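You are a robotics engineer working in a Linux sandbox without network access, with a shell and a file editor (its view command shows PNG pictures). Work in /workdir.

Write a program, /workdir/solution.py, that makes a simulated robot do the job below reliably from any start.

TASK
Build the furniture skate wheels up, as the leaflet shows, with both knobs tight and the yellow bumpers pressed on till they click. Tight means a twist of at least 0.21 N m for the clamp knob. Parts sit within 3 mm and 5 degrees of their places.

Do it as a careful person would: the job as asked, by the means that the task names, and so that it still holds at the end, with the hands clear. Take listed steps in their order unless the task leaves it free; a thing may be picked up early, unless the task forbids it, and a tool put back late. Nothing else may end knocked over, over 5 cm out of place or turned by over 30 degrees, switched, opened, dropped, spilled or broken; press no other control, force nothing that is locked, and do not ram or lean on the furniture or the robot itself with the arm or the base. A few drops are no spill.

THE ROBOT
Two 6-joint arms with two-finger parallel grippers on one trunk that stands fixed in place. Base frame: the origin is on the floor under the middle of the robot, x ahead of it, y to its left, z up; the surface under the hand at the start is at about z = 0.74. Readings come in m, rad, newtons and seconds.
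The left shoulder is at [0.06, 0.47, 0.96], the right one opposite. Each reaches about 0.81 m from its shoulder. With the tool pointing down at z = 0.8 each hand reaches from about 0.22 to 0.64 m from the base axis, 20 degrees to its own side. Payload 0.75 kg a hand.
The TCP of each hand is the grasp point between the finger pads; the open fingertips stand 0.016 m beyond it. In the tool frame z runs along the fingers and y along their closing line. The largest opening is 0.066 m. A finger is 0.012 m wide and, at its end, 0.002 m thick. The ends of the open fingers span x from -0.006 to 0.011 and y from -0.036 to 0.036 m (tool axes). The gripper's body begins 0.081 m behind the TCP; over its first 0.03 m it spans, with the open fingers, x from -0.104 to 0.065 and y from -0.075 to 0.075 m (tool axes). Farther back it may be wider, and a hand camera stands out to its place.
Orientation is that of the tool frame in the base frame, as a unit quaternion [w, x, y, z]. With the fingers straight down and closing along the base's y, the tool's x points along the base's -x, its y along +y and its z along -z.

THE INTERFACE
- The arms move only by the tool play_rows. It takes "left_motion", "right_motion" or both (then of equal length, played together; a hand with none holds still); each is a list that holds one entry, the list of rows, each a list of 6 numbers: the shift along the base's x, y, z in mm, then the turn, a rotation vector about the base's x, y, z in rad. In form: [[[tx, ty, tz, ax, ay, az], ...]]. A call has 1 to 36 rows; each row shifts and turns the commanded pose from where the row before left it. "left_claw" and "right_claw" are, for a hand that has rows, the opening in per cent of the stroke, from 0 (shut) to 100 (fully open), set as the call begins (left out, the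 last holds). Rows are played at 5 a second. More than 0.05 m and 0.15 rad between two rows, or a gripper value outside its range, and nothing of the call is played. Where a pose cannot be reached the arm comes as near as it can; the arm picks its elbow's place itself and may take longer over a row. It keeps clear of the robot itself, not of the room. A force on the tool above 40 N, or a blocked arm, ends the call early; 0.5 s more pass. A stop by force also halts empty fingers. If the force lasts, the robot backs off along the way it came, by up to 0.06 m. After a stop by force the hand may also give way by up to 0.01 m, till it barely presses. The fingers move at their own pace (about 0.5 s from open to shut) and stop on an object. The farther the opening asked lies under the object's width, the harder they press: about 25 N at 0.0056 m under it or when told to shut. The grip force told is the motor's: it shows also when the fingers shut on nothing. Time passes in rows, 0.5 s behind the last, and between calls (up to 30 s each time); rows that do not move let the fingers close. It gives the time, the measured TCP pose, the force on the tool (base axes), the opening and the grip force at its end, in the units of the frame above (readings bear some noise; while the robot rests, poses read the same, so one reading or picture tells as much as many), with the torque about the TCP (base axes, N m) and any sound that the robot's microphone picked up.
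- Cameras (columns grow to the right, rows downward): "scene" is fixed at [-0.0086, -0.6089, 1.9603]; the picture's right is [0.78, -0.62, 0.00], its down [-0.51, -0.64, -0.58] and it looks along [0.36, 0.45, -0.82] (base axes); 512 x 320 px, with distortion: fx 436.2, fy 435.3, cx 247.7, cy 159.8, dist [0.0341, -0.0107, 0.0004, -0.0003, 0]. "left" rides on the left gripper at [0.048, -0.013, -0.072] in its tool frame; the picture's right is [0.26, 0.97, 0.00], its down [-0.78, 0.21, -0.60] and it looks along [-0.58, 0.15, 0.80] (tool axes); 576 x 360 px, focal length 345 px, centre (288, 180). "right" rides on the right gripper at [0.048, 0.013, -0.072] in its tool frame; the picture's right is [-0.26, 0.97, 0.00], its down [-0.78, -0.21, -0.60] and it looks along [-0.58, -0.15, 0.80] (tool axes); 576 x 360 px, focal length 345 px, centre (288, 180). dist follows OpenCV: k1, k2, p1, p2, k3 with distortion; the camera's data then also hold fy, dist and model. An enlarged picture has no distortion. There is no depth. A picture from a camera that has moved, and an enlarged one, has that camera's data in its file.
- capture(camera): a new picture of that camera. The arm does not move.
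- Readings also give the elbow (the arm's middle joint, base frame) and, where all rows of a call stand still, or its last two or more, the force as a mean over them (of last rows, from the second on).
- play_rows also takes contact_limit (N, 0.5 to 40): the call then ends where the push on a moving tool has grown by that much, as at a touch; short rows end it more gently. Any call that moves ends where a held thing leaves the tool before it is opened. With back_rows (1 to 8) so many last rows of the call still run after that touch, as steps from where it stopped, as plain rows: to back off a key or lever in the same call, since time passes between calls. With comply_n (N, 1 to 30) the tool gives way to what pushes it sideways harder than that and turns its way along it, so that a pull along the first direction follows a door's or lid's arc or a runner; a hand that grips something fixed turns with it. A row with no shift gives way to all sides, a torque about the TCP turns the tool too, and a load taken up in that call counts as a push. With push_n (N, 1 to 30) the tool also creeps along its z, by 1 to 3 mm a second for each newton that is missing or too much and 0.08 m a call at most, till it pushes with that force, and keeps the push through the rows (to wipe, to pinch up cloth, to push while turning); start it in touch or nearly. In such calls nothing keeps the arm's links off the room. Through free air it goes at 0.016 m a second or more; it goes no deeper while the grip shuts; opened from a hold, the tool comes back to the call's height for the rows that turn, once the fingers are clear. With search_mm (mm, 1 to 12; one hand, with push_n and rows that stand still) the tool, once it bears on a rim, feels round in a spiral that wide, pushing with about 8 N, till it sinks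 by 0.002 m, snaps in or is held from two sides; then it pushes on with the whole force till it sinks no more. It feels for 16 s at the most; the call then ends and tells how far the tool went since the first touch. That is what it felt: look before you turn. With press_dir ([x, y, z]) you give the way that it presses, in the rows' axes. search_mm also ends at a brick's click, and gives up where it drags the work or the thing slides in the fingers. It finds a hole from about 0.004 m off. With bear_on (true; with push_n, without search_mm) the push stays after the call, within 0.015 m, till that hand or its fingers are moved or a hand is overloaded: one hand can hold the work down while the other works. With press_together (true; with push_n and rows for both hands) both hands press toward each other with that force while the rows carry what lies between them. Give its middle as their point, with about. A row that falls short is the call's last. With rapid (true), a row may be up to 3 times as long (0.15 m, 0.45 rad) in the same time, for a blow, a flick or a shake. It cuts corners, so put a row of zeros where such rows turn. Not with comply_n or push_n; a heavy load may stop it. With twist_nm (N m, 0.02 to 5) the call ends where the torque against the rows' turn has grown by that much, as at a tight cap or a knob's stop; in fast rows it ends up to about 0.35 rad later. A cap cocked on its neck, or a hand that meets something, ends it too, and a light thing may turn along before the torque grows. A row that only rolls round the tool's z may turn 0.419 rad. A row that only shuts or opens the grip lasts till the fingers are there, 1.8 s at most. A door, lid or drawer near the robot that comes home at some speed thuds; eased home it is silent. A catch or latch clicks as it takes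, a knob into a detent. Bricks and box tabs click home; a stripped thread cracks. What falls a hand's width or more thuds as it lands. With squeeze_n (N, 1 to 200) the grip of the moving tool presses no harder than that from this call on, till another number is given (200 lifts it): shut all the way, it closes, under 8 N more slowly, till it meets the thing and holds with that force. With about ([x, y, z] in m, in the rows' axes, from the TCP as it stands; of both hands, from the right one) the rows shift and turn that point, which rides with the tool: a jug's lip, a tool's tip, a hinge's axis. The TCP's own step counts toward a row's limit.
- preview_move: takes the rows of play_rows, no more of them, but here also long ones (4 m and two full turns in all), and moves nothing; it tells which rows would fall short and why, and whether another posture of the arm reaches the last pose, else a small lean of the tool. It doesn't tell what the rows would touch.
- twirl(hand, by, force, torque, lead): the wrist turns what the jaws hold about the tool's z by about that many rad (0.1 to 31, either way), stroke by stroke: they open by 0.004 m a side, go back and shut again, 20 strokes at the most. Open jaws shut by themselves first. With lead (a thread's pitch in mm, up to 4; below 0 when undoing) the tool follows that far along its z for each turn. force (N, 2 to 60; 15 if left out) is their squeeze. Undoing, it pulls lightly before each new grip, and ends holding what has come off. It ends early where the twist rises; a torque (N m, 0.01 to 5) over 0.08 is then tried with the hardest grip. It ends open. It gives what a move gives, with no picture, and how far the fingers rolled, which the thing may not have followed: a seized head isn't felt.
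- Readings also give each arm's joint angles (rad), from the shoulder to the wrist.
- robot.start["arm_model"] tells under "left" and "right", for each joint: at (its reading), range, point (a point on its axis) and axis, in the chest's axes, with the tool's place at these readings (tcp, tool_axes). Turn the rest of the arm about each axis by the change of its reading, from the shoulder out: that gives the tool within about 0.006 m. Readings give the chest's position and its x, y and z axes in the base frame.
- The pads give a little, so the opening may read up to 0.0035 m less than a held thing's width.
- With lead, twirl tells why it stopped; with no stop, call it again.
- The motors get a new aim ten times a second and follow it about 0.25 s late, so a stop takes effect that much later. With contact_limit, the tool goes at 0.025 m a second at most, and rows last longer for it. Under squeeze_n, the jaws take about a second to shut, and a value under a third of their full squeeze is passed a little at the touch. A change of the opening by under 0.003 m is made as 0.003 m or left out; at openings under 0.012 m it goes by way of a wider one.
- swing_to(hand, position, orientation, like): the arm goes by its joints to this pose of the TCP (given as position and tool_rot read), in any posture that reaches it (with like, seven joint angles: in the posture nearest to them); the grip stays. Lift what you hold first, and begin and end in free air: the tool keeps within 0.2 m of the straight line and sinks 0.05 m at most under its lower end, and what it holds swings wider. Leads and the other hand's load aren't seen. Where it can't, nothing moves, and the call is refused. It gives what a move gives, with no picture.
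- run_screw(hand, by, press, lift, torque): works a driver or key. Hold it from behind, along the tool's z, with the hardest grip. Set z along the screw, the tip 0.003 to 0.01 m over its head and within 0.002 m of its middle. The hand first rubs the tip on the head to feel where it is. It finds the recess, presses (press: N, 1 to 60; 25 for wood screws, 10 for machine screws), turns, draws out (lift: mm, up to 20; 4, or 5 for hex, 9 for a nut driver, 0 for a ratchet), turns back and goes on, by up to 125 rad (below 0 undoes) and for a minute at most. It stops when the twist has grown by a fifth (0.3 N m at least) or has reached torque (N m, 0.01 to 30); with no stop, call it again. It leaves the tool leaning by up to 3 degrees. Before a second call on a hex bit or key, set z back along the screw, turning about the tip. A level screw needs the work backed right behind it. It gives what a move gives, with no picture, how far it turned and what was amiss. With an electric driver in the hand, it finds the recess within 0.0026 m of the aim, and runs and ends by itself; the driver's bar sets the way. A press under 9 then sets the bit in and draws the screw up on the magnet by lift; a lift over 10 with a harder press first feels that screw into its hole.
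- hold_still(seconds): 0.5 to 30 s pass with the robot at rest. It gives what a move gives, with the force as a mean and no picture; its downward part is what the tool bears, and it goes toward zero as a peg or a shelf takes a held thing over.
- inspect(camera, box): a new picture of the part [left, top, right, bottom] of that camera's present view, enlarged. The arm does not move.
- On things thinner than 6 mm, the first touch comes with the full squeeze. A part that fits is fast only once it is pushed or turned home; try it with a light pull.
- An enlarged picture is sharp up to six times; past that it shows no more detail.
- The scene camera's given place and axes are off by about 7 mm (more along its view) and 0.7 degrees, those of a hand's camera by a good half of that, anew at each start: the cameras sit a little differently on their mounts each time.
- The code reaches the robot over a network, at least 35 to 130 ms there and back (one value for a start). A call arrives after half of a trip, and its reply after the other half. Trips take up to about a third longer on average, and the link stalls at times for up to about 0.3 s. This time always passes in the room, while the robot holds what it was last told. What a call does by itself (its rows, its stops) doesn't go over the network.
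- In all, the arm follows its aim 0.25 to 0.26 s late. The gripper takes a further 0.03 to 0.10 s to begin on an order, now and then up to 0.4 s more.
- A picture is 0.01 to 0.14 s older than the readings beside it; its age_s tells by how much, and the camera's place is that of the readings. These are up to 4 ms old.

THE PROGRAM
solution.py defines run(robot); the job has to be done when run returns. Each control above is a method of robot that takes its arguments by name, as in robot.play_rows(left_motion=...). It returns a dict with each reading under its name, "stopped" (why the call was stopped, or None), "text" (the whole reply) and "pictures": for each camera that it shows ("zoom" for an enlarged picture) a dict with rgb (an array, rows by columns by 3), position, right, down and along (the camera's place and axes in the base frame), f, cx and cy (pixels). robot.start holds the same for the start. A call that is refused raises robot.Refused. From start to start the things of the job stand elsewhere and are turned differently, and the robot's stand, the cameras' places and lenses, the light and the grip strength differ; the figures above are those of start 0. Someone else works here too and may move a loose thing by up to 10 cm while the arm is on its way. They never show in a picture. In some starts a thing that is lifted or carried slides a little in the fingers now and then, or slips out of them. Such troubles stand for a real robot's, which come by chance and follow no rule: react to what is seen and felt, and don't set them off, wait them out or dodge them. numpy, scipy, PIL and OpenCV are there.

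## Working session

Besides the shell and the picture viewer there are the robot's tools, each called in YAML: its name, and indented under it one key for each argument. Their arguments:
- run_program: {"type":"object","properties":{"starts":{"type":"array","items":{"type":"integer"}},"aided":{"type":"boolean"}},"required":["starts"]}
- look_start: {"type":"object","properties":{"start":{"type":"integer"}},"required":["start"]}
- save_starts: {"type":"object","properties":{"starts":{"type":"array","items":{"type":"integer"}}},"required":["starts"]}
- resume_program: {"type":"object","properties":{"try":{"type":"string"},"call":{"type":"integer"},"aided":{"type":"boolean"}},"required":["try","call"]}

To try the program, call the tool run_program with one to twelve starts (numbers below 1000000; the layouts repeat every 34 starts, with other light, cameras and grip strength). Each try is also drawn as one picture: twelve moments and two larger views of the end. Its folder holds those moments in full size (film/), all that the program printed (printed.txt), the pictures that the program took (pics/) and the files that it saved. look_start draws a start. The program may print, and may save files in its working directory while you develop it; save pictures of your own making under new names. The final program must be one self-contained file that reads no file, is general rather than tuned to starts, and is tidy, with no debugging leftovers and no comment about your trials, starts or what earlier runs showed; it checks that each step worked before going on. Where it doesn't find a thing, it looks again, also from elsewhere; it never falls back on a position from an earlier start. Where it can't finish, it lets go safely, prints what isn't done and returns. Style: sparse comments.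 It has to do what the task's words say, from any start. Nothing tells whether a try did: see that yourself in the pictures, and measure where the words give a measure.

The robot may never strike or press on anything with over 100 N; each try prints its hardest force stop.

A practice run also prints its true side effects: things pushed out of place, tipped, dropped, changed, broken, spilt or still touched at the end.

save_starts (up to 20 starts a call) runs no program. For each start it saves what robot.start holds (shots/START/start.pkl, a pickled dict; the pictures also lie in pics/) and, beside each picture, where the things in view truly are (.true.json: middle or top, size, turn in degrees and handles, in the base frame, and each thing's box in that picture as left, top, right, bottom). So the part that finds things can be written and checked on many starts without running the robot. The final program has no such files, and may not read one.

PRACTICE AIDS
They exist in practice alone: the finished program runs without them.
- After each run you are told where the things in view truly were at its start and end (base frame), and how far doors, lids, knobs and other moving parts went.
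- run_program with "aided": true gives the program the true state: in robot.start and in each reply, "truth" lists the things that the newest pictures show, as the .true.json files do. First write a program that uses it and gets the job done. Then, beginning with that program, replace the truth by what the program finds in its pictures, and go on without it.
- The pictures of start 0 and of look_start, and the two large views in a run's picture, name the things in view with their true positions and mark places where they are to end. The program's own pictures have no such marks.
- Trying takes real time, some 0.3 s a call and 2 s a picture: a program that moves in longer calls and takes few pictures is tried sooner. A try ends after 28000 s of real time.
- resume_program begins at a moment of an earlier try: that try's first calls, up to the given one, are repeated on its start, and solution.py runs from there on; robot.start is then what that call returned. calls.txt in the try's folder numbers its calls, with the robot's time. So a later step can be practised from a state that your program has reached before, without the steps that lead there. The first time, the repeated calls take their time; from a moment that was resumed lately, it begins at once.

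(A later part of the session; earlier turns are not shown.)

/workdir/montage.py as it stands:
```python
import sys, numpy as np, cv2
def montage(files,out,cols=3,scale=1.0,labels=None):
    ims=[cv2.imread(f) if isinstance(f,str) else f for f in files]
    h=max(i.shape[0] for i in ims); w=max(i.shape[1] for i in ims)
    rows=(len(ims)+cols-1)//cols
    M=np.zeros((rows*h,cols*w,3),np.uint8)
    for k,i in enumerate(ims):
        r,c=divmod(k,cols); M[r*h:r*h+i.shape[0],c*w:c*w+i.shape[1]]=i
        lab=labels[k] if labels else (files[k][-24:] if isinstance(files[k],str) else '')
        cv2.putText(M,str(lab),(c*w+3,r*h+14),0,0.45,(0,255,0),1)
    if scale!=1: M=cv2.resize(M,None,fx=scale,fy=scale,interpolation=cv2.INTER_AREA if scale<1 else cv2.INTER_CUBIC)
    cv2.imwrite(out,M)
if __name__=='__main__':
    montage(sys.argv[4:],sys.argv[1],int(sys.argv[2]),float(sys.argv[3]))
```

```bash
cd /workdir && sed -n 1,330p src/f_job.py
```

```text
# ---------------------------------------------------------------- the job

MAT_TINT = np.array([-0.01, -0.10])
SURVEY = np.array([(-90, 300), (60, 300), (-20, 420), (130, 400), (-170, 250), (110, 200), (-120, 430),
                   (-40, 90), (90, 80), (-190, 80), (-260, 330), (20, 520)]) * MM
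PITCH = 1.25 * MM
SNUG, TIGHT = 0.2, 0.47
SURE = 3
SHOVE = 40 * MM


def note(*words):
    pass


class Eyes:
    """Keeps track of the bench and of the parts on it."""

    def __init__(self, robot):
        self.robot = robot
        self.arms = [Arm(robot, side) for side in HANDS]
        self.parts, self.bench, self.active = [], BENCH, None
        self.lost, self.awkward = None, []

    def loose(self, kind=None):
        held = [arm.held for arm in self.arms]
        return [p for p in self.parts if kind in (None, p.kind) and p.seat is None and p not in held]

    def vacant(self, kind):
        return [seat for seat in kind.seats if not any(p.seat is seat for p in self.parts)]

    def use(self, arm):
        if self.active not in (None, arm):
            self.park(self.active)
        self.active = arm

    def park(self, arm):
        q = np.array([-0.15 * arm.sign, -0.25, 1.9, 0, 1.35, np.clip(arm.q[5], -2.7, 2.7)])
        arm.travel(arm.tool(q))

    def look(self, arm, shot=None):
        """A new picture, with the hand's pose set right by what it shows of the bench."""
        view = arm.view(shot or arm.shoot())
        tool, doubt, pair = arm.tool(), arm.doubt(), view.screens[0][0]
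        view.screens += [(p.kind.solids, p.T) for p in self.loose()]
        if arm.held:
            view.screens.append((arm.held.kind.solids, tool @ arm.held.grip))
        view.pivot, view.cov, ahead = tool[:3, 3], doubt, view.on_level(view.centre, 0)
        size = np.sqrt(np.trace(view.doubt_at(ahead)[:3, :3]))
        offsets = [(0, 0)] if size < 7 * MM else grid((0, -1, 1), (0, -1, 1)) * min(size, 15 * MM)
        fit = max((Fit([view], self.bench, np.eye(4), doubt, view.pivot, reaches(view, ahead, 2.5 * size),
                       start=np.r_[d, 0, 0, 0, 0]) for d in offsets), key=lambda f: f.count)
        view.anchored = fit.share > 0.45 and fit.count > 30
        note("look", arm, view, fit)
        if view.anchored:
            view.T, view.cov = inv(fit.T) @ view.T, fit.cov
            arm.learn(inv(fit.T) @ tool, fit.cov)
        view.screens = [(pair, arm.tool()), ([s for s in self.bench if s.bulky], np.eye(4))]
        return view

    def balance(self, arm, view):
        """Takes the camera's colour cast from the mat."""
        P = grid(np.arange(-140, 141, 10), np.arange(-420, 421, 10), [-20]) * MM
        uv = view.project(P)
        u, v = uv[view.holds(uv) & ~view.hidden(P, view.screens)].astype(int).T
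        if len(u) > 50:
            arm.cast = np.median(view.tints[v, u], 0) - MAT_TINT

    def scan(self, view, known=()):
        """Brings the list of loose parts up to date, but for the known ones; returns those that the view shows."""
        seen = list(known)
        for kind in KINDS:
            done = [p for p in self.parts if p.kind is kind and (p.seat is not None or p in known)]
            for outline, p in patches(view, kind, done):
                if not view.holds(outline, 2).all() and any(norm(q.middle - p) < 0.05 for q in self.loose(kind)):
                    continue
                if any(q.rank >= SURE and overlap(silhouette(view, kind, q.T)[0], outline) > 0.85 for q in self.loose(kind)):
                    continue
                fit = find(view, kind, outline, p)
                note("found", kind, view, fit)
                clash = any(norm(q.middle - apply(fit.T, kind.middle)) < 32 * MM for q in self.parts if q.kind is not kind)
                if fit.score > (0.68 if fit.shown > 0.95 else 0.8) and fit.shown > 0.7 and not clash:
                    seen.append(self.enter(kind, fit, known))
        for part in self.loose():
            if part not in seen and self.gone(view, part):
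                note("gone", part.kind.name, part.middle)
                self.parts.remove(part)
        return seen

    def gone(self, view, part):
        P = apply(part.T, part.kind.solids[0].corners[::5] / 2 + part.kind.middle / 2)
        uv, others = view.project(P), [(p.kind.solids, p.T) for p in self.loose() if p is not part]
        if not view.holds(uv, 15).all() or view.hidden(P, view.screens + others).any():
            return False
        u, v = uv.astype(int).T
        return sum(view.maps[s.stuff][v, u].mean() for s in part.kind.body) < 0.08

    def enter(self, kind, fit, known):
        new = Part(kind, fit.T, fit.rank + fit.shown)
        for part in self.loose(kind):
            if norm(part.middle - new.middle) < 26 * MM:
                same = norm(part.middle - new.middle) < 8 * MM
                if part not in known and not (same and part.rank > new.rank):
                    part.T, part.rank, part.checked = new.T, new.rank, False
                return part
        self.parts.append(new)
        return new

    def update(self, view, part):
        """Finds a part again about where it was; tells whether it is there."""
        fit = refind(view, part.kind, part.T)
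        note("refit", part.kind, view, fit)
        there = bool(fit.score > 0.62)
        part.T, part.rank = (fit.T, SURE) if there else (part.T, 0)
        return there

    def confirm(self, arm, part):
        view = self.look(arm)
        if not self.update(view, part) and part not in self.scan(view):
            self.lose(part, part.middle)
            raise Setback("it is not where it was put")

    def lose(self, part, near):
        self.parts, self.lost = [p for p in self.parts if p is not part], near

    def begin(self):
        """Each arm finds its camera's place, the deck, and the parts on its side."""
        for arm in self.arms:
            self.park(arm)
            arm.calibrate([self.robot.start["pictures"][arm.side], arm.shoot()])
        for arm in self.arms:
            self.use(arm)
            for x, y in ((0.5, 0.17), (0.56, 0.1), (0.45, 0.25), (0.58, 0.25)):
                arm.base = np.eye(4)
                arm.travel(arm.overview(np.array([x, y * arm.sign]), 1.14))
                shot = arm.shoot()
                arm.base = inv(find_deck(arm.view(shot)))
                view = self.look(arm, shot)
                if view.anchored:
                    self.balance(arm, view)
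                    break
            else:
                raise Setback("the deck was not found")
            for n, at in enumerate(SURVEY[:7]):
                here = [p.kind for p in self.parts if p.T[1, 3] * arm.sign > 0]
                if n >= 2 and all(2 * here.count(kind) >= len(kind.seats) for kind in KINDS):
                    break
                self.survey(arm, at * (1, arm.sign))

    def survey(self, arm, at):
        self.use(arm)
        arm.travel(arm.overview(at, 0.28), **arm.claw(0.066))
        view = self.look(arm)
        self.scan(view)
        return view

    def search(self, kind, near):
        """Looks about a point, and then all over the bench, until another part of a kind shows."""
        known, studied = [p for p in self.parts if p.kind is kind], []
        places = sorted(np.vstack([SURVEY, SURVEY * (1, -1)]), key=lambda at: (at[1] * near[1] < 0, norm(at - near[:2])))
        for at in [near[:2]] + places:
            arm = self.arms[int(at[1] < 0)]
            view = self.survey(arm, at)
            known = [p for p in known if p in self.parts]
            leads = [(find(view, kind, outline, p).score, p) for outline, p in patches(view, kind, known)]
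            for score, p in sorted(leads, key=lambda lead: -lead[0]):
                if score > 0.5 * (kind is KNOBS) - 0.01 and all(norm(p - q) > 25 * MM for q in studied):
                    studied.append(p)
                    if self.study(arm, kind, p, known):
                        return
            if any(p not in known for p in self.loose(kind)):
                return

    def study(self, arm, kind, p, known):
        """Looks at a patch from several sides; tells whether it is a part, lying in whatever way."""
        poses, sides = arm.viewpoints(p)
        sightings, cost = [], -sides[:, 2]
        for _ in range(5 if len(poses) else 0):
            k = np.argmin(cost + 0.05 * abs(arm.joints(poses) - arm.q).sum(1))
            cost = cost + 2 * ramp(norm(sides - sides[k]), 0.7, 0)
            if room(poses[k, None], gripper(0.066), self.obstacles()) < 0:
                continue
            arm.travel(poses[k])
            view = self.look(arm)
            off = [(norm(hull(outline)[1] - view.project(p)), outline) for outline, _ in patches(view, kind, known)]
            off, outline = min(off, key=lambda pair: pair[0], default=(np.inf, None))
            if off < 70:
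                sightings.append((view, outline))
                p = crossing(sightings, p)
            if len(sightings) == 3:
                break
        fit = find_anyhow(sightings, kind, p) if len(sightings) > 1 else None
        note("studied", kind, sightings, fit)
        if not fit or fit.rank < 0.65:
            return False
        part = Part(kind, fit.T, SURE)
        self.parts = [q for q in self.parts if q.kind is not kind or q in known or norm(q.middle - p) > 45 * MM] + [part]
        if kind is BUMPERS:
            for view, _ in sightings:
                self.orient(view, part)
        return True

    def check_ends(self, arm, part):
        """Looks at an end of a fallen bumper, to tell on which side its hole is."""
        poses = (part.T @ BUMPERS.grasps[::2] @ pose(np.array([60, 0, -100]) * MM)).reshape(-1, 4, 4)
        facing = abs(unit(apply(poses, arm.mount[:3, 3]) - part.middle) @ part.T[:3, 2])
        cost = abs(facing - 0.8) + abs(poses[:, 2, 1]) + (1 + poses[:, 2, 2]) / 2
        fine = (arm.spare(arm.joints(poses)) > 0.05) & (apply(poses, gripper(0.066)[::4])[..., 2].min(1) > 0.03)
        self.use(arm)
        for T in poses[fine][np.argsort(cost[fine])][:30:10]:
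            if room(T[None], gripper(0.066), self.obstacles(part)) > 0:
                arm.travel(T, **arm.claw(0.066))
                view = self.look(arm)
                if not self.update(view, part):
                    break
                self.orient(view, part)
                if part.checked:
                    break
        part.checked = True

    def orient(self, view, part):
        end, hole = hollow_face(view, part.T)
        if end and hole != (end < 0):
            part.T = part.T @ about(rot(0, np.pi), BUMPERS.middle)
        part.checked |= end != 0

    def obstacles(self, part=None):
        fixed = [s for s in self.bench + AROUND if s not in BOARD + DECK[:1]]
        return [(fixed, np.eye(4))] + [(p.kind.solids, p.T) for p in self.loose() if p is not part]


class Planner(Eyes):
    """Chooses the arm, the part and the grasp."""

    def options(self, arm, part, T=None, guide=0.0):
        return Options(arm, part.kind, part.T if T is None else T, self.obstacles(part), T is not None, guide)

    def spots(self, arm, part):
        """Poses on free, flat places in which to set a part down for a new grasp, the handiest first."""
        kind, shoulder = part.kind, apply(arm.base, arm.chain.shoulder)
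        P = np.vstack([grid(np.arange(-100, 101, 40), np.r_[-380:-200:40, 220:390:40], [0]),
                       grid([-215], np.arange(-360, 361, 60), [0]), grid((-50, 0, 50), [0], [0])]) * MM
        P = [p for p in P if all(norm((p - q.middle)[:2]) > kind.radius + q.kind.radius + 12 * MM
                                 for q in self.parts if q is not part)]
        P.sort(key=lambda p: abs(norm((p - shoulder)[:2]) - 0.47) + 0.2 * norm(p - part.middle))
        stances = [(np.eye(3), (30, -30, 60, -60, 0) if kind.period == np.pi else (0,))]
        if lean_of(part.T) > 1:
            stances += [(rot(1, 15 * DEG), (0, 180))] if kind is CASTORS else [
                (R, (180, 150, 210, 90, -90, 0, 30, -30)) for R in kind.falls[:1]]
        if lean_of(part.T) > 2.5:
            stances += [(part.T[:3, :3], (0,))]
        for R, turns in stances:
            for p in P[:8]:
                heading = np.arctan2(p[1] - shoulder[1], p[0] - shoulder[0])
                for turn in turns:
                    yield kind.resting(rot(2, heading + arm.sign * turn * DEG) @ R, p)[0]

    def candidates(self, kind, seat):
        """The parts to choose from for a seat: one that lies in its way, else those on its side, else any."""
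        loose = [p for p in self.loose(kind) if not any(p.sits(other) for other in self.vacant(kind))]
        return [p for p in loose if kind.crowds(p.T, seat)] or [p for p in loose if p.T[1, 3] * seat[1, 3] > 0] or loose

    def plan(self, parts, seat):
        """The next transfer toward a seat: its cost, arm, part, goal, and the grasps to pick and to put."""
        best, staged = (np.inf,), []
        for part in parts:
            for arm in self.arms:
                picks, puts = self.options(arm, part), self.options(arm, part, seat, part.kind.guide)
                cost, first, last = picks.pair(puts)
                best = min(best, (cost + part.burden, arm, part, seat, first, last), key=lambda plan: plan[0])
                staged.append((picks, puts, arm, part))
        if not staged:
            return best
        floor, puts, setter = min(((puts.least(), puts, arm) for _, puts, arm, _ in staged), key=lambda s: s[0])
        for picks, _, arm, part in sorted(staged, key=lambda s: s[0].least() + s[3].burden + (s[2] is not setter)):
            least = picks.least() + floor + part.burden + 2.5 + 3 * part.moves
            for spot in self.spots(setter, part):
                if best[0] <= least + 1:
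                    break
                cost, first, last = picks.pair(self.options(arm, part, spot))
                if cost + floor + 2.5 < best[0]:
                    onward = min(self.options(setter, part, spot).pair(puts)[0], 20 + 10 * lean_of(spot))
                    cost += onward + part.burden + 1.5 + 3 * part.moves
                    best = min(best, (cost, arm, part, spot, first, last), key=lambda plan: plan[0])
        return best

    def shoves(self, arm, part):
        """Points and directions for shoving a part, the one that leaves it handiest first."""
        kind, ranked = part.kind, []
        for heading, shift in grid(np.arange(0, 360, 30), (-35, 0, 35) if kind is BARS else [0]):
            way, point = rot(2, heading * DEG)[:, 0], part.middle + part.T[:3, 0] * shift * MM
            leverage = np.cross(point - part.middle, way)[2] / (25 * MM)
            slide = SHOVE / (1 + leverage ** 2)
            *_, (T, _) = kind.stances(rot(2, slide * leverage / (25 * MM)) @ kind.level(part.T), part.middle + slide * way)
            cost = min(Options(arm, kind, T, self.obstacles(part)).least(), 10)
            ranked.append((cost + 10 * norm(T[:3, 3] - apply(arm.base, arm.chain.shoulder)), point, way))
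        return [shove[1:] for shove in sorted(ranked, key=lambda shove: shove[0])]

    def rake(self, arm, part):
        """The tool's poses for the best shove that the shut fingertips have the reach and the room for."""
        cloud, bodies = gripper(0), self.obstacles(part)
        hands = grasps(0, 0, np.arange(0, 61, 10), np.arange(0, 360, 15), rolls=(0, 90, -90)).reshape(-1, 1, 4, 4)
        for point, way in self.shoves(arm, part):
            poses = pose(point * (1, 1, 0) + UP * TABLE_Z + np.outer(np.arange(-70, 41, 5) * MM, way)) @ hands
            poses = poses[arm.spare(arm.joints(poses[:, 14])) > 0]
            cost = 2 * poses[:, 0, 2, 2] + abs(poses[:, 0, 2, 1]) + abs(arm.joints(poses[:, 14])[:, 5]) / 3
            for stroke in poses[np.argsort(cost)]:
                P = apply(stroke, cloud)
                stroke = raised(stroke, (ground(P) - P[..., 2]).max(1) + 3 * MM)
                first = np.argmax(room(stroke, cloud, [(part.kind.solids, part.T)]) < 0) - 1
                stroke = stroke[first:first + 11]
                if (first >= 0 and arm.spare(arm.joints(stroke)).min() > 0 and room(stroke, cloud, bodies).min() > -MM
                        and room(stroke, cloud, [(part.kind.solids, part.T)]).min() < -5 * MM):
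                    return stroke
        return None

    def sweep(self, arm, knob, seat):
        """The longest clockwise stroke about a knob, as poses of the tool in the seat's frame."""
        best, bodies = [], self.obstacles(knob)
        for tilt in sorted(range(-50, 51, 5), key=abs):
            poses = grasps(18, 6, [tilt], np.arange(720, 0, -10))[0]
            q = arm.joints(seat @ poses)
            fine = (arm.spare(q) > 0.05) & (arm.spare(arm.joints(raised(seat @ poses, 20 * MM))) > 0.01)
            fine &= abs(np.diff(q, axis=0, prepend=q[:1])).max(1) < 0.6
            if fine.any():
                fine[fine] = room(seat @ poses[fine], gripper(46 * MM), bodies) > 0
            runs = ndimage.label(fine)[0]
            for k in range(1, runs.max() + 1):
```

```bash
cd /workdir && sed -n 331,710p src/f_job.py
```

```text
                run = poses[runs == k]
                n = min(len(run) if len(run) < 7 else (len(run) - 1) // 6 * 6 + 1, 19)
                if n > len(best):
                    best = run[(len(run) - n) // 2:][:n]
        return best


class Job(Planner):
    """Handles the parts."""

    def pick(self, arm, part, grasp):
        kind, planned = part.kind, part.T
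        self.use(arm)
        arm.travel(planned @ grasp @ BACK_OFF, **arm.claw(kind.opening(grasp)))
        view = self.look(arm)
        there = self.update(view, part)
        if part not in self.scan(view, [part] * there):
            self.lose(part, planned[:3, 3])
            raise Setback("it is no longer where it was")
        if kind is BUMPERS:
            self.orient(view, part)
        T = kind.like(part.T, planned)
        moved, target = gap(planned, T), T @ grasp
        if (norm(moved[:3]) > 12 * MM or norm(moved[3:]) > 12 * DEG or arm.spare(arm.joints(target)) < -0.04
                or room(target[None], gripper(kind.opening(grasp)), self.obstacles(part)) < -3 * MM):
            raise Setback("it lies otherwise than it seemed")
        arm.line(raised(target, 6 * MM))
        arm.ease(target)
        if arm.bearing:
            arm.line(raised(arm.tool(), 2 * MM), touching=True)
        width = arm.grip(0)
        note("width", width)
        if not -9 * MM < width - kind.span(grasp) < 3 * MM:
            arm.grip(kind.opening(grasp))
            arm.line(arm.tool() @ BACK_OFF)
            self.lose(part, part.middle)
            raise Setback("the fingers did not close on it")
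        part.grip = inv(arm.tool()) @ T @ pose(R=rot(2, kind.askew(grasp)))
        part.grip[1, 3] -= apply(part.grip @ grasp, PAD)[1]
        arm.held, part.origin = part, arm.tool()
        arm.line(raised(arm.tool(), 25 * MM), 12 * MM, touching=True)
        if arm.tool()[2, 3] < part.origin[2, 3] + 8 * MM:
            arm.line(part.origin, touching=True)
            self.release(arm)
            raise Setback("it is stuck")

    def in_hand(self, arm):
        """Looks where the hand is and how the part sits in the fingers."""
        part, kind = arm.held, arm.held.kind
        if arm.width < 12 * MM:
            raise Setback("it slipped out of the fingers")
        view = self.look(arm)
        tool = arm.tool()
        guess, axes = tool @ part.grip, tool[:3, :3]
        turn = (4 if kind.period == np.pi else 2) * DEG
        across = part.grip[1, :3]
        squash = (kind is BUMPERS) * np.clip(1 - (arm.width + 1.2 * MM) / kind.span(inv(part.grip)), 0, 0.09)
        shape = about(np.eye(3) - squash * np.outer(across, across), kind.middle)
        fits = [fit_part(view, kind, T, spread(np.array([2.5, 1, 2.5]) * MM, turn, axes), 4 * MM, shape)
                for T in [guess] + [hanging(guess)] * (kind is CASTORS)]
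        if max(f.score for f in fits) < 0.8:
            guesses = [about(exp(axes[:, 1] * a * DEG), apply(tool, PAD)) @ guess for a in (0, -15, 15, -30, 30)]
            guesses += [guess @ about(rot(0, a * DEG), UP * AXLE) if kind is CASTORS else raised(guess, a * 0.6 * MM)
                        for a in (-10, 10)]
            for T in guesses:
                fits.append(fit_part(view, kind, T, spread(np.array([6, 1.5, 6]) * MM, 2 * turn, axes), 9 * MM, shape))
                fits[-1].score -= 0.08
        fit = max(fits, key=lambda f: f.score)
        note("held", kind, view, fit)
        if fit.score > 0.4:
            part.grip = inv(tool) @ fit.T
        return fit.score > 0.4

    def aimed(self, arm, tool, goal):
        """The tool's pose, near the given one, that brings the held part to goal."""
        return goal @ inv(arm.held.kind.like(tool @ arm.held.grip, goal)) @ tool

    def miss(self, arm, goal):
        return arm.held.kind.miss(arm.tool() @ arm.held.grip, goal)

    def align(self, arm, goal, height):
        """Brings the held part square over its goal."""
        kind, hover = arm.held.kind, raised(goal, height)
        for n in range(4):
            target = self.aimed(arm, arm.tool(), goal)
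            if (arm.spare(arm.joints(target)) < -0.06
                    or room(target[None], gripper(arm.width), self.obstacles()) < -3.5 * MM):
                raise Setback("it has shifted too far in the fingers")
            arm.descend(raised(target, height))
            seen = self.in_hand(arm)
            miss = self.miss(arm, hover)
            note("hover", miss)
            square = norm(miss[3:]) < ((1.3 if kind.period == np.pi else 2.5) + 0.4 * n) * DEG
            if seen and square and norm(miss[:2]) < 4 * MM and miss[2] < 6 * MM:
                return
        raise Setback("it could not be brought over its place")

    def lower(self, arm, goal, guide):
        """Lets the held part down in steps, steered until it meets its pins; returns the height that is left."""
        miss, waits = self.miss(arm, goal)[:3], 0
        asked = -miss[2]
        while asked > -2.5 * MM and -miss[2] - asked < 5 * MM and -miss[2] > 0.3 * MM:
            height = -miss[2]
            free = height > guide + 1.2 * MM
            step = min((7 if not -6 * MM < height - guide < 14 * MM else 4) * MM, asked + 2.6 * MM)
            if guide and free and height < guide + 6 * MM and norm(miss[:2]) > 1.1 * MM and waits < 3:
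                step, waits = 0.6 * MM, waits + 1
            arm.steer(apply(arm.tool(), arm.held.grip[:3, 3]), np.r_[0.8 * free * miss[:2], -step], height - step < guide + MM)
            miss, asked = self.miss(arm, goal)[:3], asked - step
            if -miss[2] > guide + 3 * MM:
                asked = max(asked, -miss[2] - 3 * MM)
            note("step", miss, asked)
        return -miss[2]

    def insert(self, arm, seat):
        kind = arm.held.kind
        goal, guide = raised(seat, kind.rest), kind.guide - kind.rest
        for n in range(5):
            self.align(arm, goal, guide + 12 * MM)
            left = self.lower(arm, goal, guide)
            if left < (min(3 * MM, guide / 2) if n < 2 else guide - 2.5 * MM):
                return
            arm.line(raised(arm.tool(), guide - left + 25 * MM), 10 * MM, touching=True)
            self.in_hand(arm)
        raise Setback("it does not go onto its pins")

    def release(self, arm):
        """Lets go, backs off and looks where the part has come to rest."""
        part, arm.held = arm.held, None
        part.T = arm.tool() @ part.grip
        arm.grip(arm.width + 12 * MM)
        arm.line(arm.tool() @ BACK_OFF, 12 * MM, touching=True)
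        self.confirm(arm, part)

    def set_down(self, arm, tool, goal):
        arm.travel(self.aimed(arm, tool, raised(goal, 40 * MM)))
        self.in_hand(arm)
        arm.descend(self.aimed(arm, arm.tool(), raised(goal, 10 * MM)))
        self.lower(arm, goal, 0)
        self.release(arm)

    def transfer(self, arm, part, goal, first, last, seat):
        kind = part.kind
        arm.tried += [part.T @ first, goal @ last]
        self.pick(arm, part, first)
        if kind is CASTORS and abs(part.T[2, 0]) < 0.5:
            part.grip = inv(goal @ last) @ hanging(goal @ last @ part.grip)
        if goal is not seat:
            part.moves += 1
            return self.set_down(arm, goal @ last, goal)
        arm.travel(self.aimed(arm, goal @ last, raised(goal, kind.guide + 40 * MM)))
        self.in_hand(arm)
        self.insert(arm, seat)
        if kind is BUMPERS:
            self.press(arm, seat)
        self.release(arm)

    def loosen(self, part, seat):
        """Has a part that no grasp serves looked at afresh; if that was done before, shoves it first."""
        arm, before = self.arms[int(part.middle[1] < 0)], part.middle
        again = any(norm(before - p) < 10 * MM for p in self.awkward)
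        fits = any(np.isfinite(self.options(either, part, seat).least()) for either in self.arms)
        stroke = self.rake(arm, part) if again and fits else None
        self.awkward.append(before)
        if stroke is not None:
            self.use(arm)
            arm.travel(raised(stroke[0], 40 * MM), **arm.claw(0))
            if self.update(self.look(arm), part) and norm(part.middle - before) < 6 * MM:
                arm.descend(raised(stroke[0], 5 * MM))
                arm.ease(stroke[0])
                arm.trace(arm.posture(stroke[1:]), 6 * MM, touching=True, may_stop=True)
                note("shoved", arm, stroke[-1])
                arm.line(raised(arm.tool(), 30 * MM), 12 * MM, touching=True)
        self.lose(part, part.middle)

    def clicked(self, seat):
        return any(norm(at - seat[:2, 3]) < 60 * MM for arm in self.arms for at in arm.clicks)

    def press(self, arm, seat):
        """Pushes straight down, ever harder, until the bumper snaps home."""
        for force in 12, 18, 24, 30:
            if self.clicked(seat) or arm.push(force):
                break
            note("press", force, "snap" * self.clicked(seat))
        arm.push(2)

    def press_on_top(self, bumper, seat):
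        """Presses a bumper that sits on its peg with the shut fingertips."""
        puts = [self.options(arm, bumper, seat) for arm in self.arms]
        arm, put = min(zip(self.arms, puts), key=lambda pair: pair[1].least())
        R = put.poses.reshape(-1, 4, 4)[put.cost.argmin(), :3, :3]
        target = pose(apply(seat, UP * 23 * MM) - R @ (3 * MM, 0, 16 * MM), R)
        self.use(arm)
        arm.travel(raised(target, 40 * MM), **arm.claw(0))
        self.look(arm)
        arm.descend(raised(target, 8 * MM))
        arm.ease(raised(target, -2 * MM))
        self.press(arm, seat)
        arm.line(arm.tool() @ BACK_OFF, touching=True)
        arm.grip(0.05)
        self.confirm(arm, bumper)
        if not self.clicked(seat):
            raise Setback("it does not click")

    def gauge(self, arm, knob, seat):
        """Looks how high a knob stands on its stud."""
        view = self.look(arm)
        cov = spread(np.array([0.7, 0.7, 2.5]) * MM, np.array([1.5, 1.5, 12]) * DEG) + view.doubt_at(knob.middle)
        guess = pose(np.r_[seat[:2, 3], knob.T[2, 3]])
        fit = max((fit_part(view, KNOBS, guess @ pose(R=rot(2, a * DEG)), cov, 4 * MM) for a in (0, 20, 40)),
                  key=lambda f: f.score)
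        note("refit", KNOBS, view, fit)
        if fit.score > 0.5:
            knob.T = pose(np.r_[seat[:2, 3], fit.T[2, 3]], rot(2, yaw_of(fit.T)))
        return knob.T[2, 3] - seat[2, 3]

    def turn(self, arm, poses, gently):
        """One stroke, from grip to letting go. Returns the highest twist, or None if the fingers met no knob."""
        if gap(arm.tool(), poses[0])[2] > 6 * MM:
            arm.line(raised(poses[0], 12 * MM))
        arm.ease(poses[0], 2 * MM)
        twists = []
        if 22 * MM < arm.grip(0, 200 if gently else 12) < 35 * MM:
            if gently:
                for T in np.vstack([between(A, B, 3)[1:] for A, B in zip(poses, poses[1:])]):
                    stopped = arm.follow(arm.posture(T[None])[1:], True, may_stop=True)
                    note("twist", arm, T)
                    twists.append(arm.torque)
                    if stopped or np.mean(twists[-2:]) > TIGHT:
                        break
            else:
                stopped = arm.trace(arm.posture(poses[1:]), 20 * MM, touching=True, push=2, may_stop=True, twist_nm=0.15)
                note("stroke", arm, poses[-1])
                twists.append(min(max(arm.torque, stopped * SNUG), TIGHT))
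        arm.grip(46 * MM)
        return np.mean(twists[-2:]) if twists else None

    def screw(self, knob, seat):
        """Runs a knob down its stud, stroke by stroke, and tightens it in small steps."""
        arm, stroke = max(((arm, self.sweep(arm, knob, seat)) for arm in self.arms), key=lambda pair: len(pair[1]))
        if len(stroke) < 3:
            raise Setback("there is no room to turn it")
        self.use(arm)
        arm.travel(raised(seat, 40 * MM) @ stroke[0], **arm.claw(46 * MM))
        height = self.gauge(arm, knob, seat)
        arm.descend(raised(seat, height + 5 * MM) @ stroke[0])
        sweep, turned, twists = (len(stroke) - 1) * 10, 0, [0, 0]
        note("sweep", arm.side, sweep, np.arccos(-stroke[0][2, 2]) / DEG)
        while turned < 3600:
            poses = raised(seat, np.clip(height - turned % 720 / 360 * PITCH, 0, 8 * MM)) @ stroke
            twists.append(self.turn(arm, poses, twists[-1] >= SNUG))
            if twists[-1] is None:
                break
            knob.tight = twists[-1] > TIGHT or min(twists[-3:]) > 0.33
            if knob.tight:
                break
            back = poses[:norm(gap(arm.tool()[None], poses)[:, 3:]).argmin() + 1][::-1]
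            arm.trace(arm.posture(back), 30 * MM, touching=True)
            turned += sweep
            if turned % 720 < sweep:
                height = self.gauge(arm, knob, seat)
        arm.line(raised(arm.tool(), 35 * MM), 12 * MM, touching=True)
        if not knob.tight:
            self.confirm(arm, knob)
            raise Setback("it does not come tight")
        if self.gauge(arm, knob, seat) > 3.5 * MM:
            knob.tight = False
            raise Setback("it is tight, but not down on its bar")

    def put_back(self, arm):
        """Sets the held part down on a free spot, or else where it was."""
        part = arm.held
        turns = pose(R=rot(2, np.arange(12) * 30 * DEG))
        spots = np.vstack([spot @ turns for spot in self.spots(arm, part) if lean_of(spot) < 0.1])
        tools = spots @ inv(part.grip)
        q = arm.joints(tools)
        fine = np.minimum(arm.spare(q), arm.spare(arm.joints(tools @ BACK_OFF))) > 0.08
        for k in sorted(np.flatnonzero(fine), key=lambda k: abs(q[k] - arm.q).sum())[:40]:
            if room(tools[k, None], gripper(arm.width + 12 * MM), self.obstacles()) > 0:
                return self.set_down(arm, tools[k], spots[k])
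        self.set_down(arm, part.origin, part.origin @ part.grip)

    def recover(self):
        """After a setback: frees the hand, and notes what it has dropped."""
        arm = self.active
        arm.rest(1.0)
        part = arm.held
        if part and arm.width < 12 * MM:
            self.lose(part, arm.tool()[:3, 3])
            arm.held = None
        elif part:
            part.setbacks += 1
            part.T = arm.tool() @ part.grip
            if any(part.sits(seat) for seat in self.vacant(part.kind)):
                self.release(arm)
            else:
                self.put_back(arm)
        elif arm.width < 40 * MM:
            arm.grip(arm.width + 12 * MM)

    def advance(self, kind, seat):
        """Takes the next step toward filling a seat."""
        part = next((p for p in self.loose(kind) if p.sits(seat)), None)
        if self.lost is not None or not self.loose(kind):
            near, self.lost = seat[:3, 3] * (0, 3, 0) if self.lost is None else self.lost, None
            self.search(kind, near)
        elif not part:
            parts = self.candidates(kind, seat)
            cost, *plan = self.plan(parts, seat)
            if not plan:
                if parts:
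                    self.loosen(min(parts, key=lambda p: norm(p.middle - seat[:3, 3])), seat)
                raise NoWay("no way was found to bring it there")
            note("plan", kind, seat, (cost, *plan))
            arm, part, goal, first, last = plan
            if kind is BUMPERS and lean_of(part.T) > 1 and not part.checked:
                self.check_ends(arm, part)
            else:
                self.transfer(arm, part, goal, first, last, seat)
        elif kind is KNOBS and not part.tight:
            self.screw(part, seat)
        elif kind is BUMPERS and not self.clicked(seat):
            self.press_on_top(part, seat)
        else:
            part.seat = seat
            part.T = kind.like(seat, part.T)
            self.bench = self.bench + [s.moved(part.T) for s in kind.solids]

    def fit_all(self, kind):
        seats = sorted(kind.seats, key=lambda T: (-T[1, 3] * self.active.sign, -T[0, 3]))
        for _ in range(10 + 6 * len(seats)):
            try:
                self.advance(kind, seats[0])
            except (Setback, self.robot.Refused) as why:
                print("%s: %s" % (kind.name, why))
                self.free_hand(kind)
                if isinstance(why, NoWay):
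                    seats = seats[1:] + seats[:1]
            seats = [seat for seat in seats if any(seat is T for T in self.vacant(kind))]
            if not seats:
                return
        raise Setback("a %s could not be fitted" % kind.name)

    def free_hand(self, kind):
        for _ in range(3):
            try:
                return self.recover()
            except (Setback, self.robot.Refused) as why:
                print("%s: %s" % (kind.name, why))
        raise Setback("the hand could not be freed")

    def clear_away(self):
        """Opens a hand that still holds something, and parks the arm."""
        arm = self.active
        if arm and arm.held:
            arm.send([raised(arm.command, -20 * MM * k) for k in range(1, 12)], True, contact_limit=10)
            arm.grip(0.066)
            arm.held = None
        if arm:
            self.park(arm)


def run(robot):
    job = Job(robot)
    try:
        job.begin()
        for kind in KINDS:
            job.fit_all(kind)
    except (Setback, robot.Refused) as why:
        print("Stopped: %s." % why)
    try:
        job.clear_away()
    except (Setback, robot.Refused) as why:
        print("The arm is not parked: %s." % why)
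    undone = ["%d x %s" % (len(job.vacant(kind)), kind.name) for kind in KINDS if job.vacant(kind)]
    print("Not fitted: %s." % ", ".join(undone) if undone else "The skate is built.")
```

```bash
cd /workdir && cat dev.py | head -60; cat replay.py | head -60; cat trace.py; ls runs | tail -12; ls v | head -60
```

```text
from sol import *
import pickle,json,glob
from montage import montage
np.set_printoptions(precision=2,suppress=True,linewidth=200)
def draw(view,bodies,s=1.0,gamma=0.8,crop=None):
    im=(255*(view.rgb/255)**gamma).astype(np.uint8)[:,:,::-1]
    o=np.zeros(2)
    if crop is not None:
        x0,y0,x1,y1=[int(c) for c in crop]; x0=max(x0,0);y0=max(y0,0); im=im[y0:y1,x0:x1]; o=np.array([x0,y0])
    im=cv2.resize(im,None,fx=s,fy=s,interpolation=cv2.INTER_CUBIC)
    for k,b in enumerate(bodies):
        Q,n,w,st=view.outline(b[0],b[1])
        col=b[2] if len(b)>2 else [(0,255,0),(255,0,255),(255,255,0),(0,0,255)][k%4]
        for u in (view.project(apply(b[1],Q))+0.5-o)*s-0.5: cv2.circle(im,(int(u[0]*16),int(u[1]*16)),int(10 if s>1.4 else 6),col,-1,cv2.LINE_AA,4)
    return im
def tool(r,h):
    q=r[h+'_tool_rot']; return pose(r[h+'_position'],Rotation.from_quat([q[1],q[2],q[3],q[0]]).as_matrix())
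def hand_shots(path):
    log=pickle.load(open(path,'rb')); last=None; out=[]
    for n,k,r in log:
        if 'left_position' in r: last=r
        if n=='start': out+=[(h,r['pictures'][h],r) for h in HANDS]
        elif k.get('camera') in HANDS: out.append((k['camera'],list(r['pictures'].values())[0],last))
    return out
DECKS={**{s:(535,-20) for s in (0,1,9,13,19,20,25,31,32,33)},**{s:(535,30) for s in (2,10,14)},**{s:(585,30) for s in (3,7,11,15,16,22,26,28,29,30)},**{s:(535,-70) for s in (4,5,8,12,17,18,24)},6:(635,80),21:(585,-20),27:(585,-20),23:(535,-120)}
def deck_pose(s): return pose([DECKS[s%34][0]/1000,DECKS[s%34][1]/1000,0.775])
from scipy.spatial import cKDTree
def tune(make,params,items,free=None,rounds=4,reach=3,cov=None,sig=1.0,pose_prior=None,verbose=True):
    """items: list of [view,T,(extra)] ; make(params,extra)->solids. Joint fit of the shape parameters and poses."""
    free=free or list(params); cov=spread(0.01,0.1) if cov is None else cov
    for rnd in range(rounds):
        H=np.eye(len(free))/sig**2*0.05; g=np.zeros(len(free)); cache={}; tot=0;sq=0;sh=[]
        for it in items:
            v,T=it[:2]; ex=it[2] if len(it)>2 else None
            if ex not in cache: cache[ex]=[make(params,ex)]+[make({**params,k:params[k]+0.3},ex) for k in free]
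            S=cache[ex]
            guess=T if pose_prior is None else it[3]
            f=Fit([v],S[0],T,cov,reaches=(reach+2,reach,2)); it[1]=T=f.T; sh.append(f.share)
            Q,n,w,st=v.outline(S[0],T)
            if len(Q)<10: continue
            P=apply(T,Q); uv=v.project(P); off,clear=v.edges(uv,n,st,reach)
            w=w*clear/(1+(off/1.5)**2)**2
            Jp=np.array([((v.project(apply(twist(np.eye(6)[i]*1e-5,T[:3,3]),P))-uv)*n).sum(1)/1e-5 for i in range(6)]).T
            Js=[]
            for S2 in S[1:]:
                Q2,n2,_,_=v.outline(S2,T); uv2=v.project(apply(T,Q2))
                d,j=cKDTree(np.c_[Q2*1000,n2*8]).query(np.c_[Q*1000,n*8])
                Js.append(np.where(d<3,((uv2[j]-uv)*n2[j]).sum(1),0)/0.3)
            Js=np.array(Js).T
            Pi=np.linalg.inv(cov); A=(Jp.T*w)@Jp+Pi; B=(Jp.T*w)@Js; gp=(Jp.T*w)@off
            if pose_prior is not None: gp=gp+Pi@gap(T,guess)
            H+=(Js.T*w)@Js-B.T@np.linalg.solve(A,B); g+=(Js.T*w)@off-B.T@np.linalg.solve(A,gp)
            tot+=w.sum(); sq+=(w*off**2).sum()
        d=np.linalg.solve(H,g)
        for k,x in zip(free,d): params[k]+=float(np.clip(x,-1.5,1.5))
        if verbose and rnd in(0,rounds-1): print('rms %.2f share %.2f'%((sq/tot)**.5,np.mean(sh)),' '.join(f'{k}={params[k]:.2f}±{s:.2f}' for k,s in zip(free,np.sqrt(np.diag(np.linalg.inv(H))))))
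    return params
def mount_of(start,h):
    v=View(start['pictures'][h]); T=tool(start,h); F=fingers(start[h+'_gripper_width'])
    f=max((Fit([v],F,T@pose(np.array(o)*MM),spread(0.004,0.004),v.T[:3,3],reaches=(24,12,8,5,3)) for o in [(0,0,0),(0,0,5),(0,0,-5)]),key=lambda f:f.share)
"""Feeds a run's logged replies back to the program (the run's own copy, or the present one)."""
import pickle,glob,os,sys,cv2,numpy as np,types,io,contextlib
class End(BaseException): pass
def load(run):
    run=glob.glob('/workdir/runs/%s*'%run)[0]
    log=pickle.load(open(run+'/log.pkl','rb')); files={}
    for f in sorted(glob.glob(run+'/pics/*.png')): files.setdefault(os.path.basename(f)[:-4].split('_',1)[1],[]).append(f)
    for n,k,r in log:
        for cam,p in r['pictures'].items(): p['file']=files[cam].pop(0)
    return log
def filled(r): return dict(r,pictures={c:dict(p,rgb=cv2.imread(p['file'])[:,:,::-1].copy()) for c,p in r['pictures'].items()})
class Replay:
    replay=True
    class Refused(Exception): pass
    def __init__(s,log,upto=None): s.log=log; s.i=0; s.upto=upto or len(log); s.start=filled(log[0][2])
    def __getattr__(s,name):
        def call(**k):
            s.i+=1
            if s.i>=min(len(s.log),s.upto+1): raise End
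            if s.log[s.i][0]!=name: print('DIVERGED at',s.i,file=sys.stderr); raise End
            return filled(s.log[s.i][2])
        return call
def play(run,hook=None,upto=None,src=None,quiet=True):
    src=src or glob.glob('/workdir/runs/%s*/solution.py'%run)[0]
    m=types.ModuleType('m'); exec(compile(open(src).read(),src,'exec'),m.__dict__)
    if hook: m.HOOK.append(lambda what,*a:hook(m,len(m._R[0].log)-1,what,*a))
    try:
        with contextlib.redirect_stdout(io.StringIO() if quiet else sys.stdout): m.run(Replay(load(run),upto))
    except End: pass
    return m

# ---- dev tracing
import pickle, traceback, time as _time
np.set_printoptions(precision=1, suppress=True, linewidth=200)
MAXPICS=260
_S=np.array([1000,1000,1000,1/DEG,1/DEG,1/DEG]); HOOK=[]; _R=[None]
def _f(v): return '['+' '.join('%.1f'%x for x in v)+']'
_out=[]; _print=print; LIVE=[False]
def print(*a,**k):
    if LIVE[0]: _print(*a)
    _out.append(' '.join(map(str,a)))
def note(what,*a):
    try: _note(what,*a)
    except Exception as e: print('note failed',what,repr(e))
    for h in HOOK: h(what,*a)
def _note(what,*a):
    t='%3d %5.1f '%(len(_R[0].log)-1,_R[0].time)
    if what=='look':
        arm,view,fit=a; print(t+'look',arm.side,'share %.2f n %.0f'%(fit.share,fit.count),'x',_f(fit.x*_S),'sd',_f(np.sqrt(np.diag(fit.cov))*_S))
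    elif what in('found','refit','held'):
        kind,view,fit=a
        if what!='found' or fit.score>0.45: print(t+'  '+what,kind.name,'sc %.2f n %.0f shown %.2f'%(fit.score,fit.count,fit.shown),'at',_f(fit.T[:3,3]*1000),'yaw %.0f lean %.1f'%(yaw_of(fit.T)/DEG,lean_of(fit.T)/DEG),'x',_f(fit.x*_S))
    elif what=='studied':
        kind,ss,fit=a; tr=[l[2] for l in _R[0].log if l[0]=='capture'][-1].get('truth',[])
        print(t+'STUDY',kind.name,len(ss),*(['rank %.2f n %.0f'%(fit.rank,fit.count),'at',_f(fit.T[:3,3]*1000),'yaw %.0f lean %.1f'%(yaw_of(fit.T)/DEG,lean_of(fit.T)/DEG),'afloat %.1f'%(kind.afloat(fit.T)*1000)] if fit else []),[(x['centre'],x['tilt']) for x in tr if x['name'].endswith(kind.name) and (x['tilt']>2 or x['centre'][2]>0.8)])
    elif what=='plan':
        kind,seat,(cost,arm,part,goal,first,last)=a
        d=lambda T:'lean %.0f q %s'%(np.arccos(-T[2,2])/DEG,(arm.joints(T)/DEG).round().astype(int))
        print(t+'PLAN',kind.name,_f(seat[:3,3]*1000),arm.side,'cost %.1f'%cost,'from',_f(part.T[:3,3]*1000),'STAGE '+_f(goal[:3,3]*1000) if goal is not seat else '',d(part.T@first),'->',d(goal@last))
    elif len(a)==2 and isinstance(a[0],Arm):
        arm,T=a; rep=[l[2] for l in _R[0].log if 'time' in l[2]][-1]; print(t+'  '+what,'miss',_f(gap(arm.tool(),T)*_S),'F',rep[arm.side+'_force'],'M',rep[arm.side+'_wrist_torque'],'w %.1f'%(arm.width*1000),'tq %.2f'%arm.torque)
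    elif what=='step': print(t+'  step',_f(a[0]*1000),'asked %.1f'%(a[1]*1000))
    elif what=='hover': print(t+'  part off',_f(a[0]*_S))
    else: print(t+'  '+what,*a)
class Recorder:
    def __init__(s,robot): s._r=robot; s.start=robot.start; s.Refused=robot.Refused; s.log=[('start',{},s._strip(robot.start))]; s.time=robot.start.get('time',0); _R[0]=s
    def _strip(s,r): return dict(r,pictures={k:{a:b for a,b in p.items() if a!='rgb'} for k,p in r.get('pictures',{}).items()})
    def __getattr__(s,name):
        def call(**k):
            if sum(l[0]=='capture' for l in s.log)>MAXPICS: raise RuntimeError('dev cap')
            r=getattr(s._r,name)(**k); s.log.append((name,k,s._strip(r))); s.time=r.get('time',s.time)
            odd=[l for l in r['text'].split('\n') if l and not l.startswith(('left_','right_','time','chest','left joints','right joints','taken','stops so far','stopped in')) and 'times; it' not in l]
            if odd or r['stopped']: print('%3d !'%(len(s.log)-1),(r['stopped'] or '')[:70],odd)
            return r
        return call
_run=run
def run(robot):
    rec=Recorder(robot); LIVE[0]=hasattr(type(robot),'replay')
    try: (globals().get('experiment') or _run)(rec)
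    except Exception: print(traceback.format_exc())
    finally:
        if not LIVE[0]:
            pickle.dump(rec.log,open('log.pkl','wb')); open('trace.txt','w').write('\n'.join(_out)+'\n')
            for l in [l for l in _out if l[:1].isalpha()][-6:]: _print(l[-200:])
        _print('calls %d pics %d time %.0f cpu %.0f'%(len(rec.log),sum(l[0]=='capture' for l in rec.log),rec.time,_time.process_time()))
018_start1
018_start14
018_start2
018_start27
018_start7
018_start8
019_start38
019_start45
019_start46
019_start51
019_start57
019_start60
018_start27_388.pkl
018_start8_499.pkl
019_start51.pkl
a.txt
b.txt
d010.pkl
d013.pkl
d014.pkl
f1.txt
f2.txt
found.pkl
g0.pkl
k.pkl
m.png
m2.png
o1.txt
o2.txt
out.txt
res8.pkl
res8b.pkl
s.txt
sim.png
sim1.txt
sim11.txt
sim12.txt
sim4.txt
sim5.txt
sim6.txt
sim9.txt
sol_a.py
sol_prev.py
views.pkl
```

```bash
cd /workdir && diff v/sol_prev.py sol.py; cat sumry.py; python3 sumry.py 019 | head -80
```

```text
754,755c754,755
<         self.name, self.solids, self.period, self.area = name, solids, period, np.array(area) * MM ** 2
<         self.colour, self.middle = solids[0].stuff, solids[0].middle
---
>         self.name, self.solids, self.period, self.area = name, solids, period, area
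>         self.body, self.middle = [s for s in solids if s.stuff], solids[0].middle
892,894c892,894
< def blobs(view, colour, free, height, areas):
<     """The outlines and places of the patches of a colour and size."""
<     mask = cv2.morphologyEx(np.uint8((view.maps[colour] > 0.5) & free), cv2.MORPH_OPEN, np.ones((5, 5), np.uint8))
---
> def blobs(view, mask, height, areas):
>     """The outlines and places of a mask's patches of some size."""
>     mask = cv2.morphologyEx(np.uint8(mask), cv2.MORPH_OPEN, np.ones((5, 5), np.uint8))
899c899
<         if areas[0] < area < areas[1] and -0.4 < p[0] < 0.25 and abs(p[1]) < 0.62:
---
>         if areas[0] < area / MM ** 2 < areas[1] and -0.4 < p[0] < 0.25 and abs(p[1]) < 0.62:
904,906c904,906
<     """The outlines and places of what may be parts of a kind other than the known ones."""
<     free = ~view.covered(view.screens[:1] + [(kind.solids[:1 + (kind is KNOBS)], p.T) for p in known])
<     yield from blobs(view, kind.colour, free, kind.middle[2], kind.area)
---
>     """The outlines and places of what may be parts of a kind, other than the known ones."""
>     free = ~view.covered(view.screens[:1] + [(kind.body, p.T) for p in known])
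>     mask = np.uint8(view.maps[kind.body[0].stuff] > 0.5)
909c909
<         for hub, p in blobs(view, "yellow", free, kind.middle[2], (200 * MM ** 2, 650 * MM ** 2)):
---
>         for hub, p in blobs(view, (view.maps["yellow"] > 0.5) & free, kind.middle[2], (120, 650)):
912c912,913
<                 yield hull(np.vstack([hub[:, 0], head]))[0], p
---
>                 cv2.fillConvexPoly(mask, np.int32(hull(np.vstack([hub[:, 0], head]))[0]), 1)
>     return blobs(view, mask & free, kind.middle[2], kind.area)
921c922
<     return hull(view.project(apply(T, kind.solids[0].corners)))
---
>     return hull(view.project(apply(T, np.vstack([s.corners for s in kind.body]))))
1204c1205
<         return sum(view.maps[s.stuff][v, u].mean() for s in part.kind.solids if s.stuff) < 0.08
---
>         return sum(view.maps[s.stuff][v, u].mean() for s in part.kind.body) < 0.08
"""sumry.py 016 : one line per transfer"""
import sys,glob,re
for f in sorted(glob.glob('runs/%s*/trace.txt'%sys.argv[1])):
    print('==',f.split('/')[1]); o=''
    for l in open(f):
        w=l.split()
        if not w: continue
        if 'PLAN' in l:
            m=re.findall(r'lean (\d+)',l); at=re.search(r'\[(.*?)\]',l).group(1).split()
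            o+='\n'+('%s %s%s%s %s %s/%s%s'%(w[0],w[3][:2],'+-'[at[0][0]=='-'],'+-'[at[1][0]=='-'],'L' if ' left ' in l else 'R',m[0],m[1],' STAGE' if 'STAGE' in l else ''))
        elif 'part off' in l: o+=' H'
        elif ' held ' in l and ' sc ' in l: o+=' '+w[w.index('sc')+1][1:]
        elif ' sweep ' in l: o+=' sweep%s/%.0f'%(w[4],float(w[5]))
        elif ' stroke ' in l: o+='s'
        elif ' twist ' in l: o=re.sub(r' t-?\d\.\d\d$','',o)+' t'+w[-1]
        elif ' press ' in l: o=re.sub(r' p\d+$','',o)+' p'+w[3]+('!' if 'snap' in l else '')
        elif ' refit clamp' in l: o+=' z%.0f'%float(re.search(r'at \[(.*?)\]',l).group(1).split()[2])
        elif w[1:2]==['!'] and 'snap' not in l and 'torque grew' not in l: o+=' {%s %s}'%(w[0],re.sub(r'stopped in row|\(.*? hand\):|, approached as far as the arm can',' ',l[len(w[0])+3:])[:60].strip())
        elif l[0].isalpha() or l[0]=='<': o+=' <'+l.strip()[-45:]+'>'
    lines=o.split('\n'); brief=len(sys.argv)<3
    ok=lambda l:not re.search(r'[<{]|STAGE',l) and l.count('H')==1 and not l.split()[1].startswith('cl') and (not l.split()[1].startswith('bu') or '!' in l)
    print('\n'.join(re.sub(r's{3,}',lambda m:'s%d'%len(m.group()),l)[:330] for l in lines if l and not(brief and len(l.split())>1 and ok(l))))
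== 019_start38
23 ca+- R 25/25 <castor: the fingers did not close on it>
129 ke++ L 35/35 .81 <er bar: it has shifted too far in the fingers> .87
149 ke++ L 29/30 .86 .83 H .87 H
202 cl+- R 15/15 z-26 .82 .78 H z23 z22 sweep180/0s4 z20s4 z18s4 z15s t0.51 z15
302 cl++ L 30/30 z-21 .95 .85 H z23 z22 sweep60/25s12 z20s12 z17s12 z14 t0.57 z15
547 bu++ L 40/40 .95 .94 H .97 .94 H p18!
631 bu-- R 45/50
634 bu-- R 12/15 STAGE .00
649 bu-- R 37/50 .97 .96 H .92 H p12! <The skate is built.>
== 019_start45
111 ke++ L 17/30 <keeper bar: it is no longer where it was>
174 cl+- R 22/13 STAGE z-19 .72 z-4
191 cl+- R 36/55 z-5 .81 .88 H .85 .84 H z22 z22 sweep50/25s7 {268 3   the force on the tool passed its limit  []}s t0.00s6 z20s7 {392 5   the force on the tool passed its limit  []}s t0.08s5 z17s15 z14 t0.48 z14
593 cl++ L 25/25 {594 ['right hand out of reach : row 1 (row 1: the arm is stretc} <: the right arm did not get where it was sent>
595 cl++ L 25/25 z-21 .96 .94 H z23 z22 sweep60/20s12 z20s12 z18s12 z15 t0.22s t0.56 z16
824 bu++ L 40/40 .99 .99 H .99 .97 H p18!
859 bu-+ L 15/15 .00 .99 H .00 .00 H p18!
895 bu+- R 45/45 .96 .94 H .92 .92 H {926 5   the force on the tool passed its limit  []} <); the commanded pose is now the measured one> p24!
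944 bu-- R 14/15 .99 .99 H p18! <The skate is built.>
== 019_start46
67 ca++ L 34/40 {75 4   the held thing left the tool; the comman []} <l; the commanded pose is now the measured one>
105 ca-+ L 32/25 {115 6   the held thing left the tool; the comman []} <l; the commanded pose is now the measured one>
126 ca-+ L 21/21 .94 .93 H <eeper bar: no way was found to bring it there>
155 ke+- R 24/5 .98 .99 H <eeper bar: no way was found to bring it there> <eeper bar: no way was found to bring it there> <eeper bar: no way was found to bring it there> <eeper bar: no way was found to bring it there> <eeper bar: no way was found to bring it there>
253 ke++ L 35/45 STAGE <keeper bar: it lies otherwise than it seemed>
257 ke++ L 27/45 STAGE .44 <keeper bar: it is not where it was put>
304 cl++ L 30/30 z-23 .90 .88 H z24 z23 sweep60/25s12 z20s12 z18s12 z15s t0.62 z15
530 cl+- R 20/20 z-21 .92 .90 H z24 z22 sweep180/0s4 z20s4 z18s4 z15s t0.51 z16
698 bu-+ L 20/20 .99 .99 H p18! <The skate is built.>
== 019_start51
49 ca-- R 30/30 .90 .92 H .81 .92 H
105 ca-+ L 39/55 .60 .63 H .62 .65 H .59 .66 H .62 .62 H .60 .61 H .60 <castor: it does not go onto its pins> .59
177 ca-+ L 25/25 .90 .94 H .90 .91 H
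255 cl+- R 15/15 z-20 .88 .87 H z23 z22 sweep180/0s4 z20s4 z18s4 z15s t0.49 z15
361 cl++ L 30/30 z-20 .86 .90 H .85 .78 H z24 z22 sweep60/25s z22 <clamp knob: it is not where it was put> <Traceback (most recent call last):> <RuntimeError: dev cap>
== 019_start57
62 ca++ L 6/5 STAGE .91
125 ke++ L 30/30 STAGE .97
188 cl+- R 20/20 z-23 .89 .92 H z24 z23 sweep180/0s4 z21s4 z18s4 z16s t0.50 z15
286 cl++ L 40/40 z-22 .88 .84 H .88 .88 H z23 z23 sweep60/20s12 z20s5 {416 3   the force on the tool passed its limit  []}s t-0.06s5 z18s12 z16s t0.51 z16
603 bu-- R 19/15 STAGE
605 bu-- R 16/15 STAGE .93
622 bu-- R 37/50 .96 .94 H .98 .98 H p18!
685 bu-+ L 15/15 .99 .99 H p18! <The skate is built.>
== 019_start60
121 ke++ L 25/25 .98 .96 H .97 .97 H
179 cl+- R 30/30 z-22 .88 .92 H z24 z22 sweep30/25s24 z20s24 z17s24 z15 t0.51 z14
576 cl++ L 25/25 z-19 .98 .96 H z23 z22 sweep60/15s12 z20s12 z18s12 z15s t0.51 z14
909 bu-- R 37/50
912 bu-- R 37/50 <bumper: it is no longer where it was>
923 bu-- R 14/20 .00 .00 H .99 .00 H p18! <The skate is built.>
```

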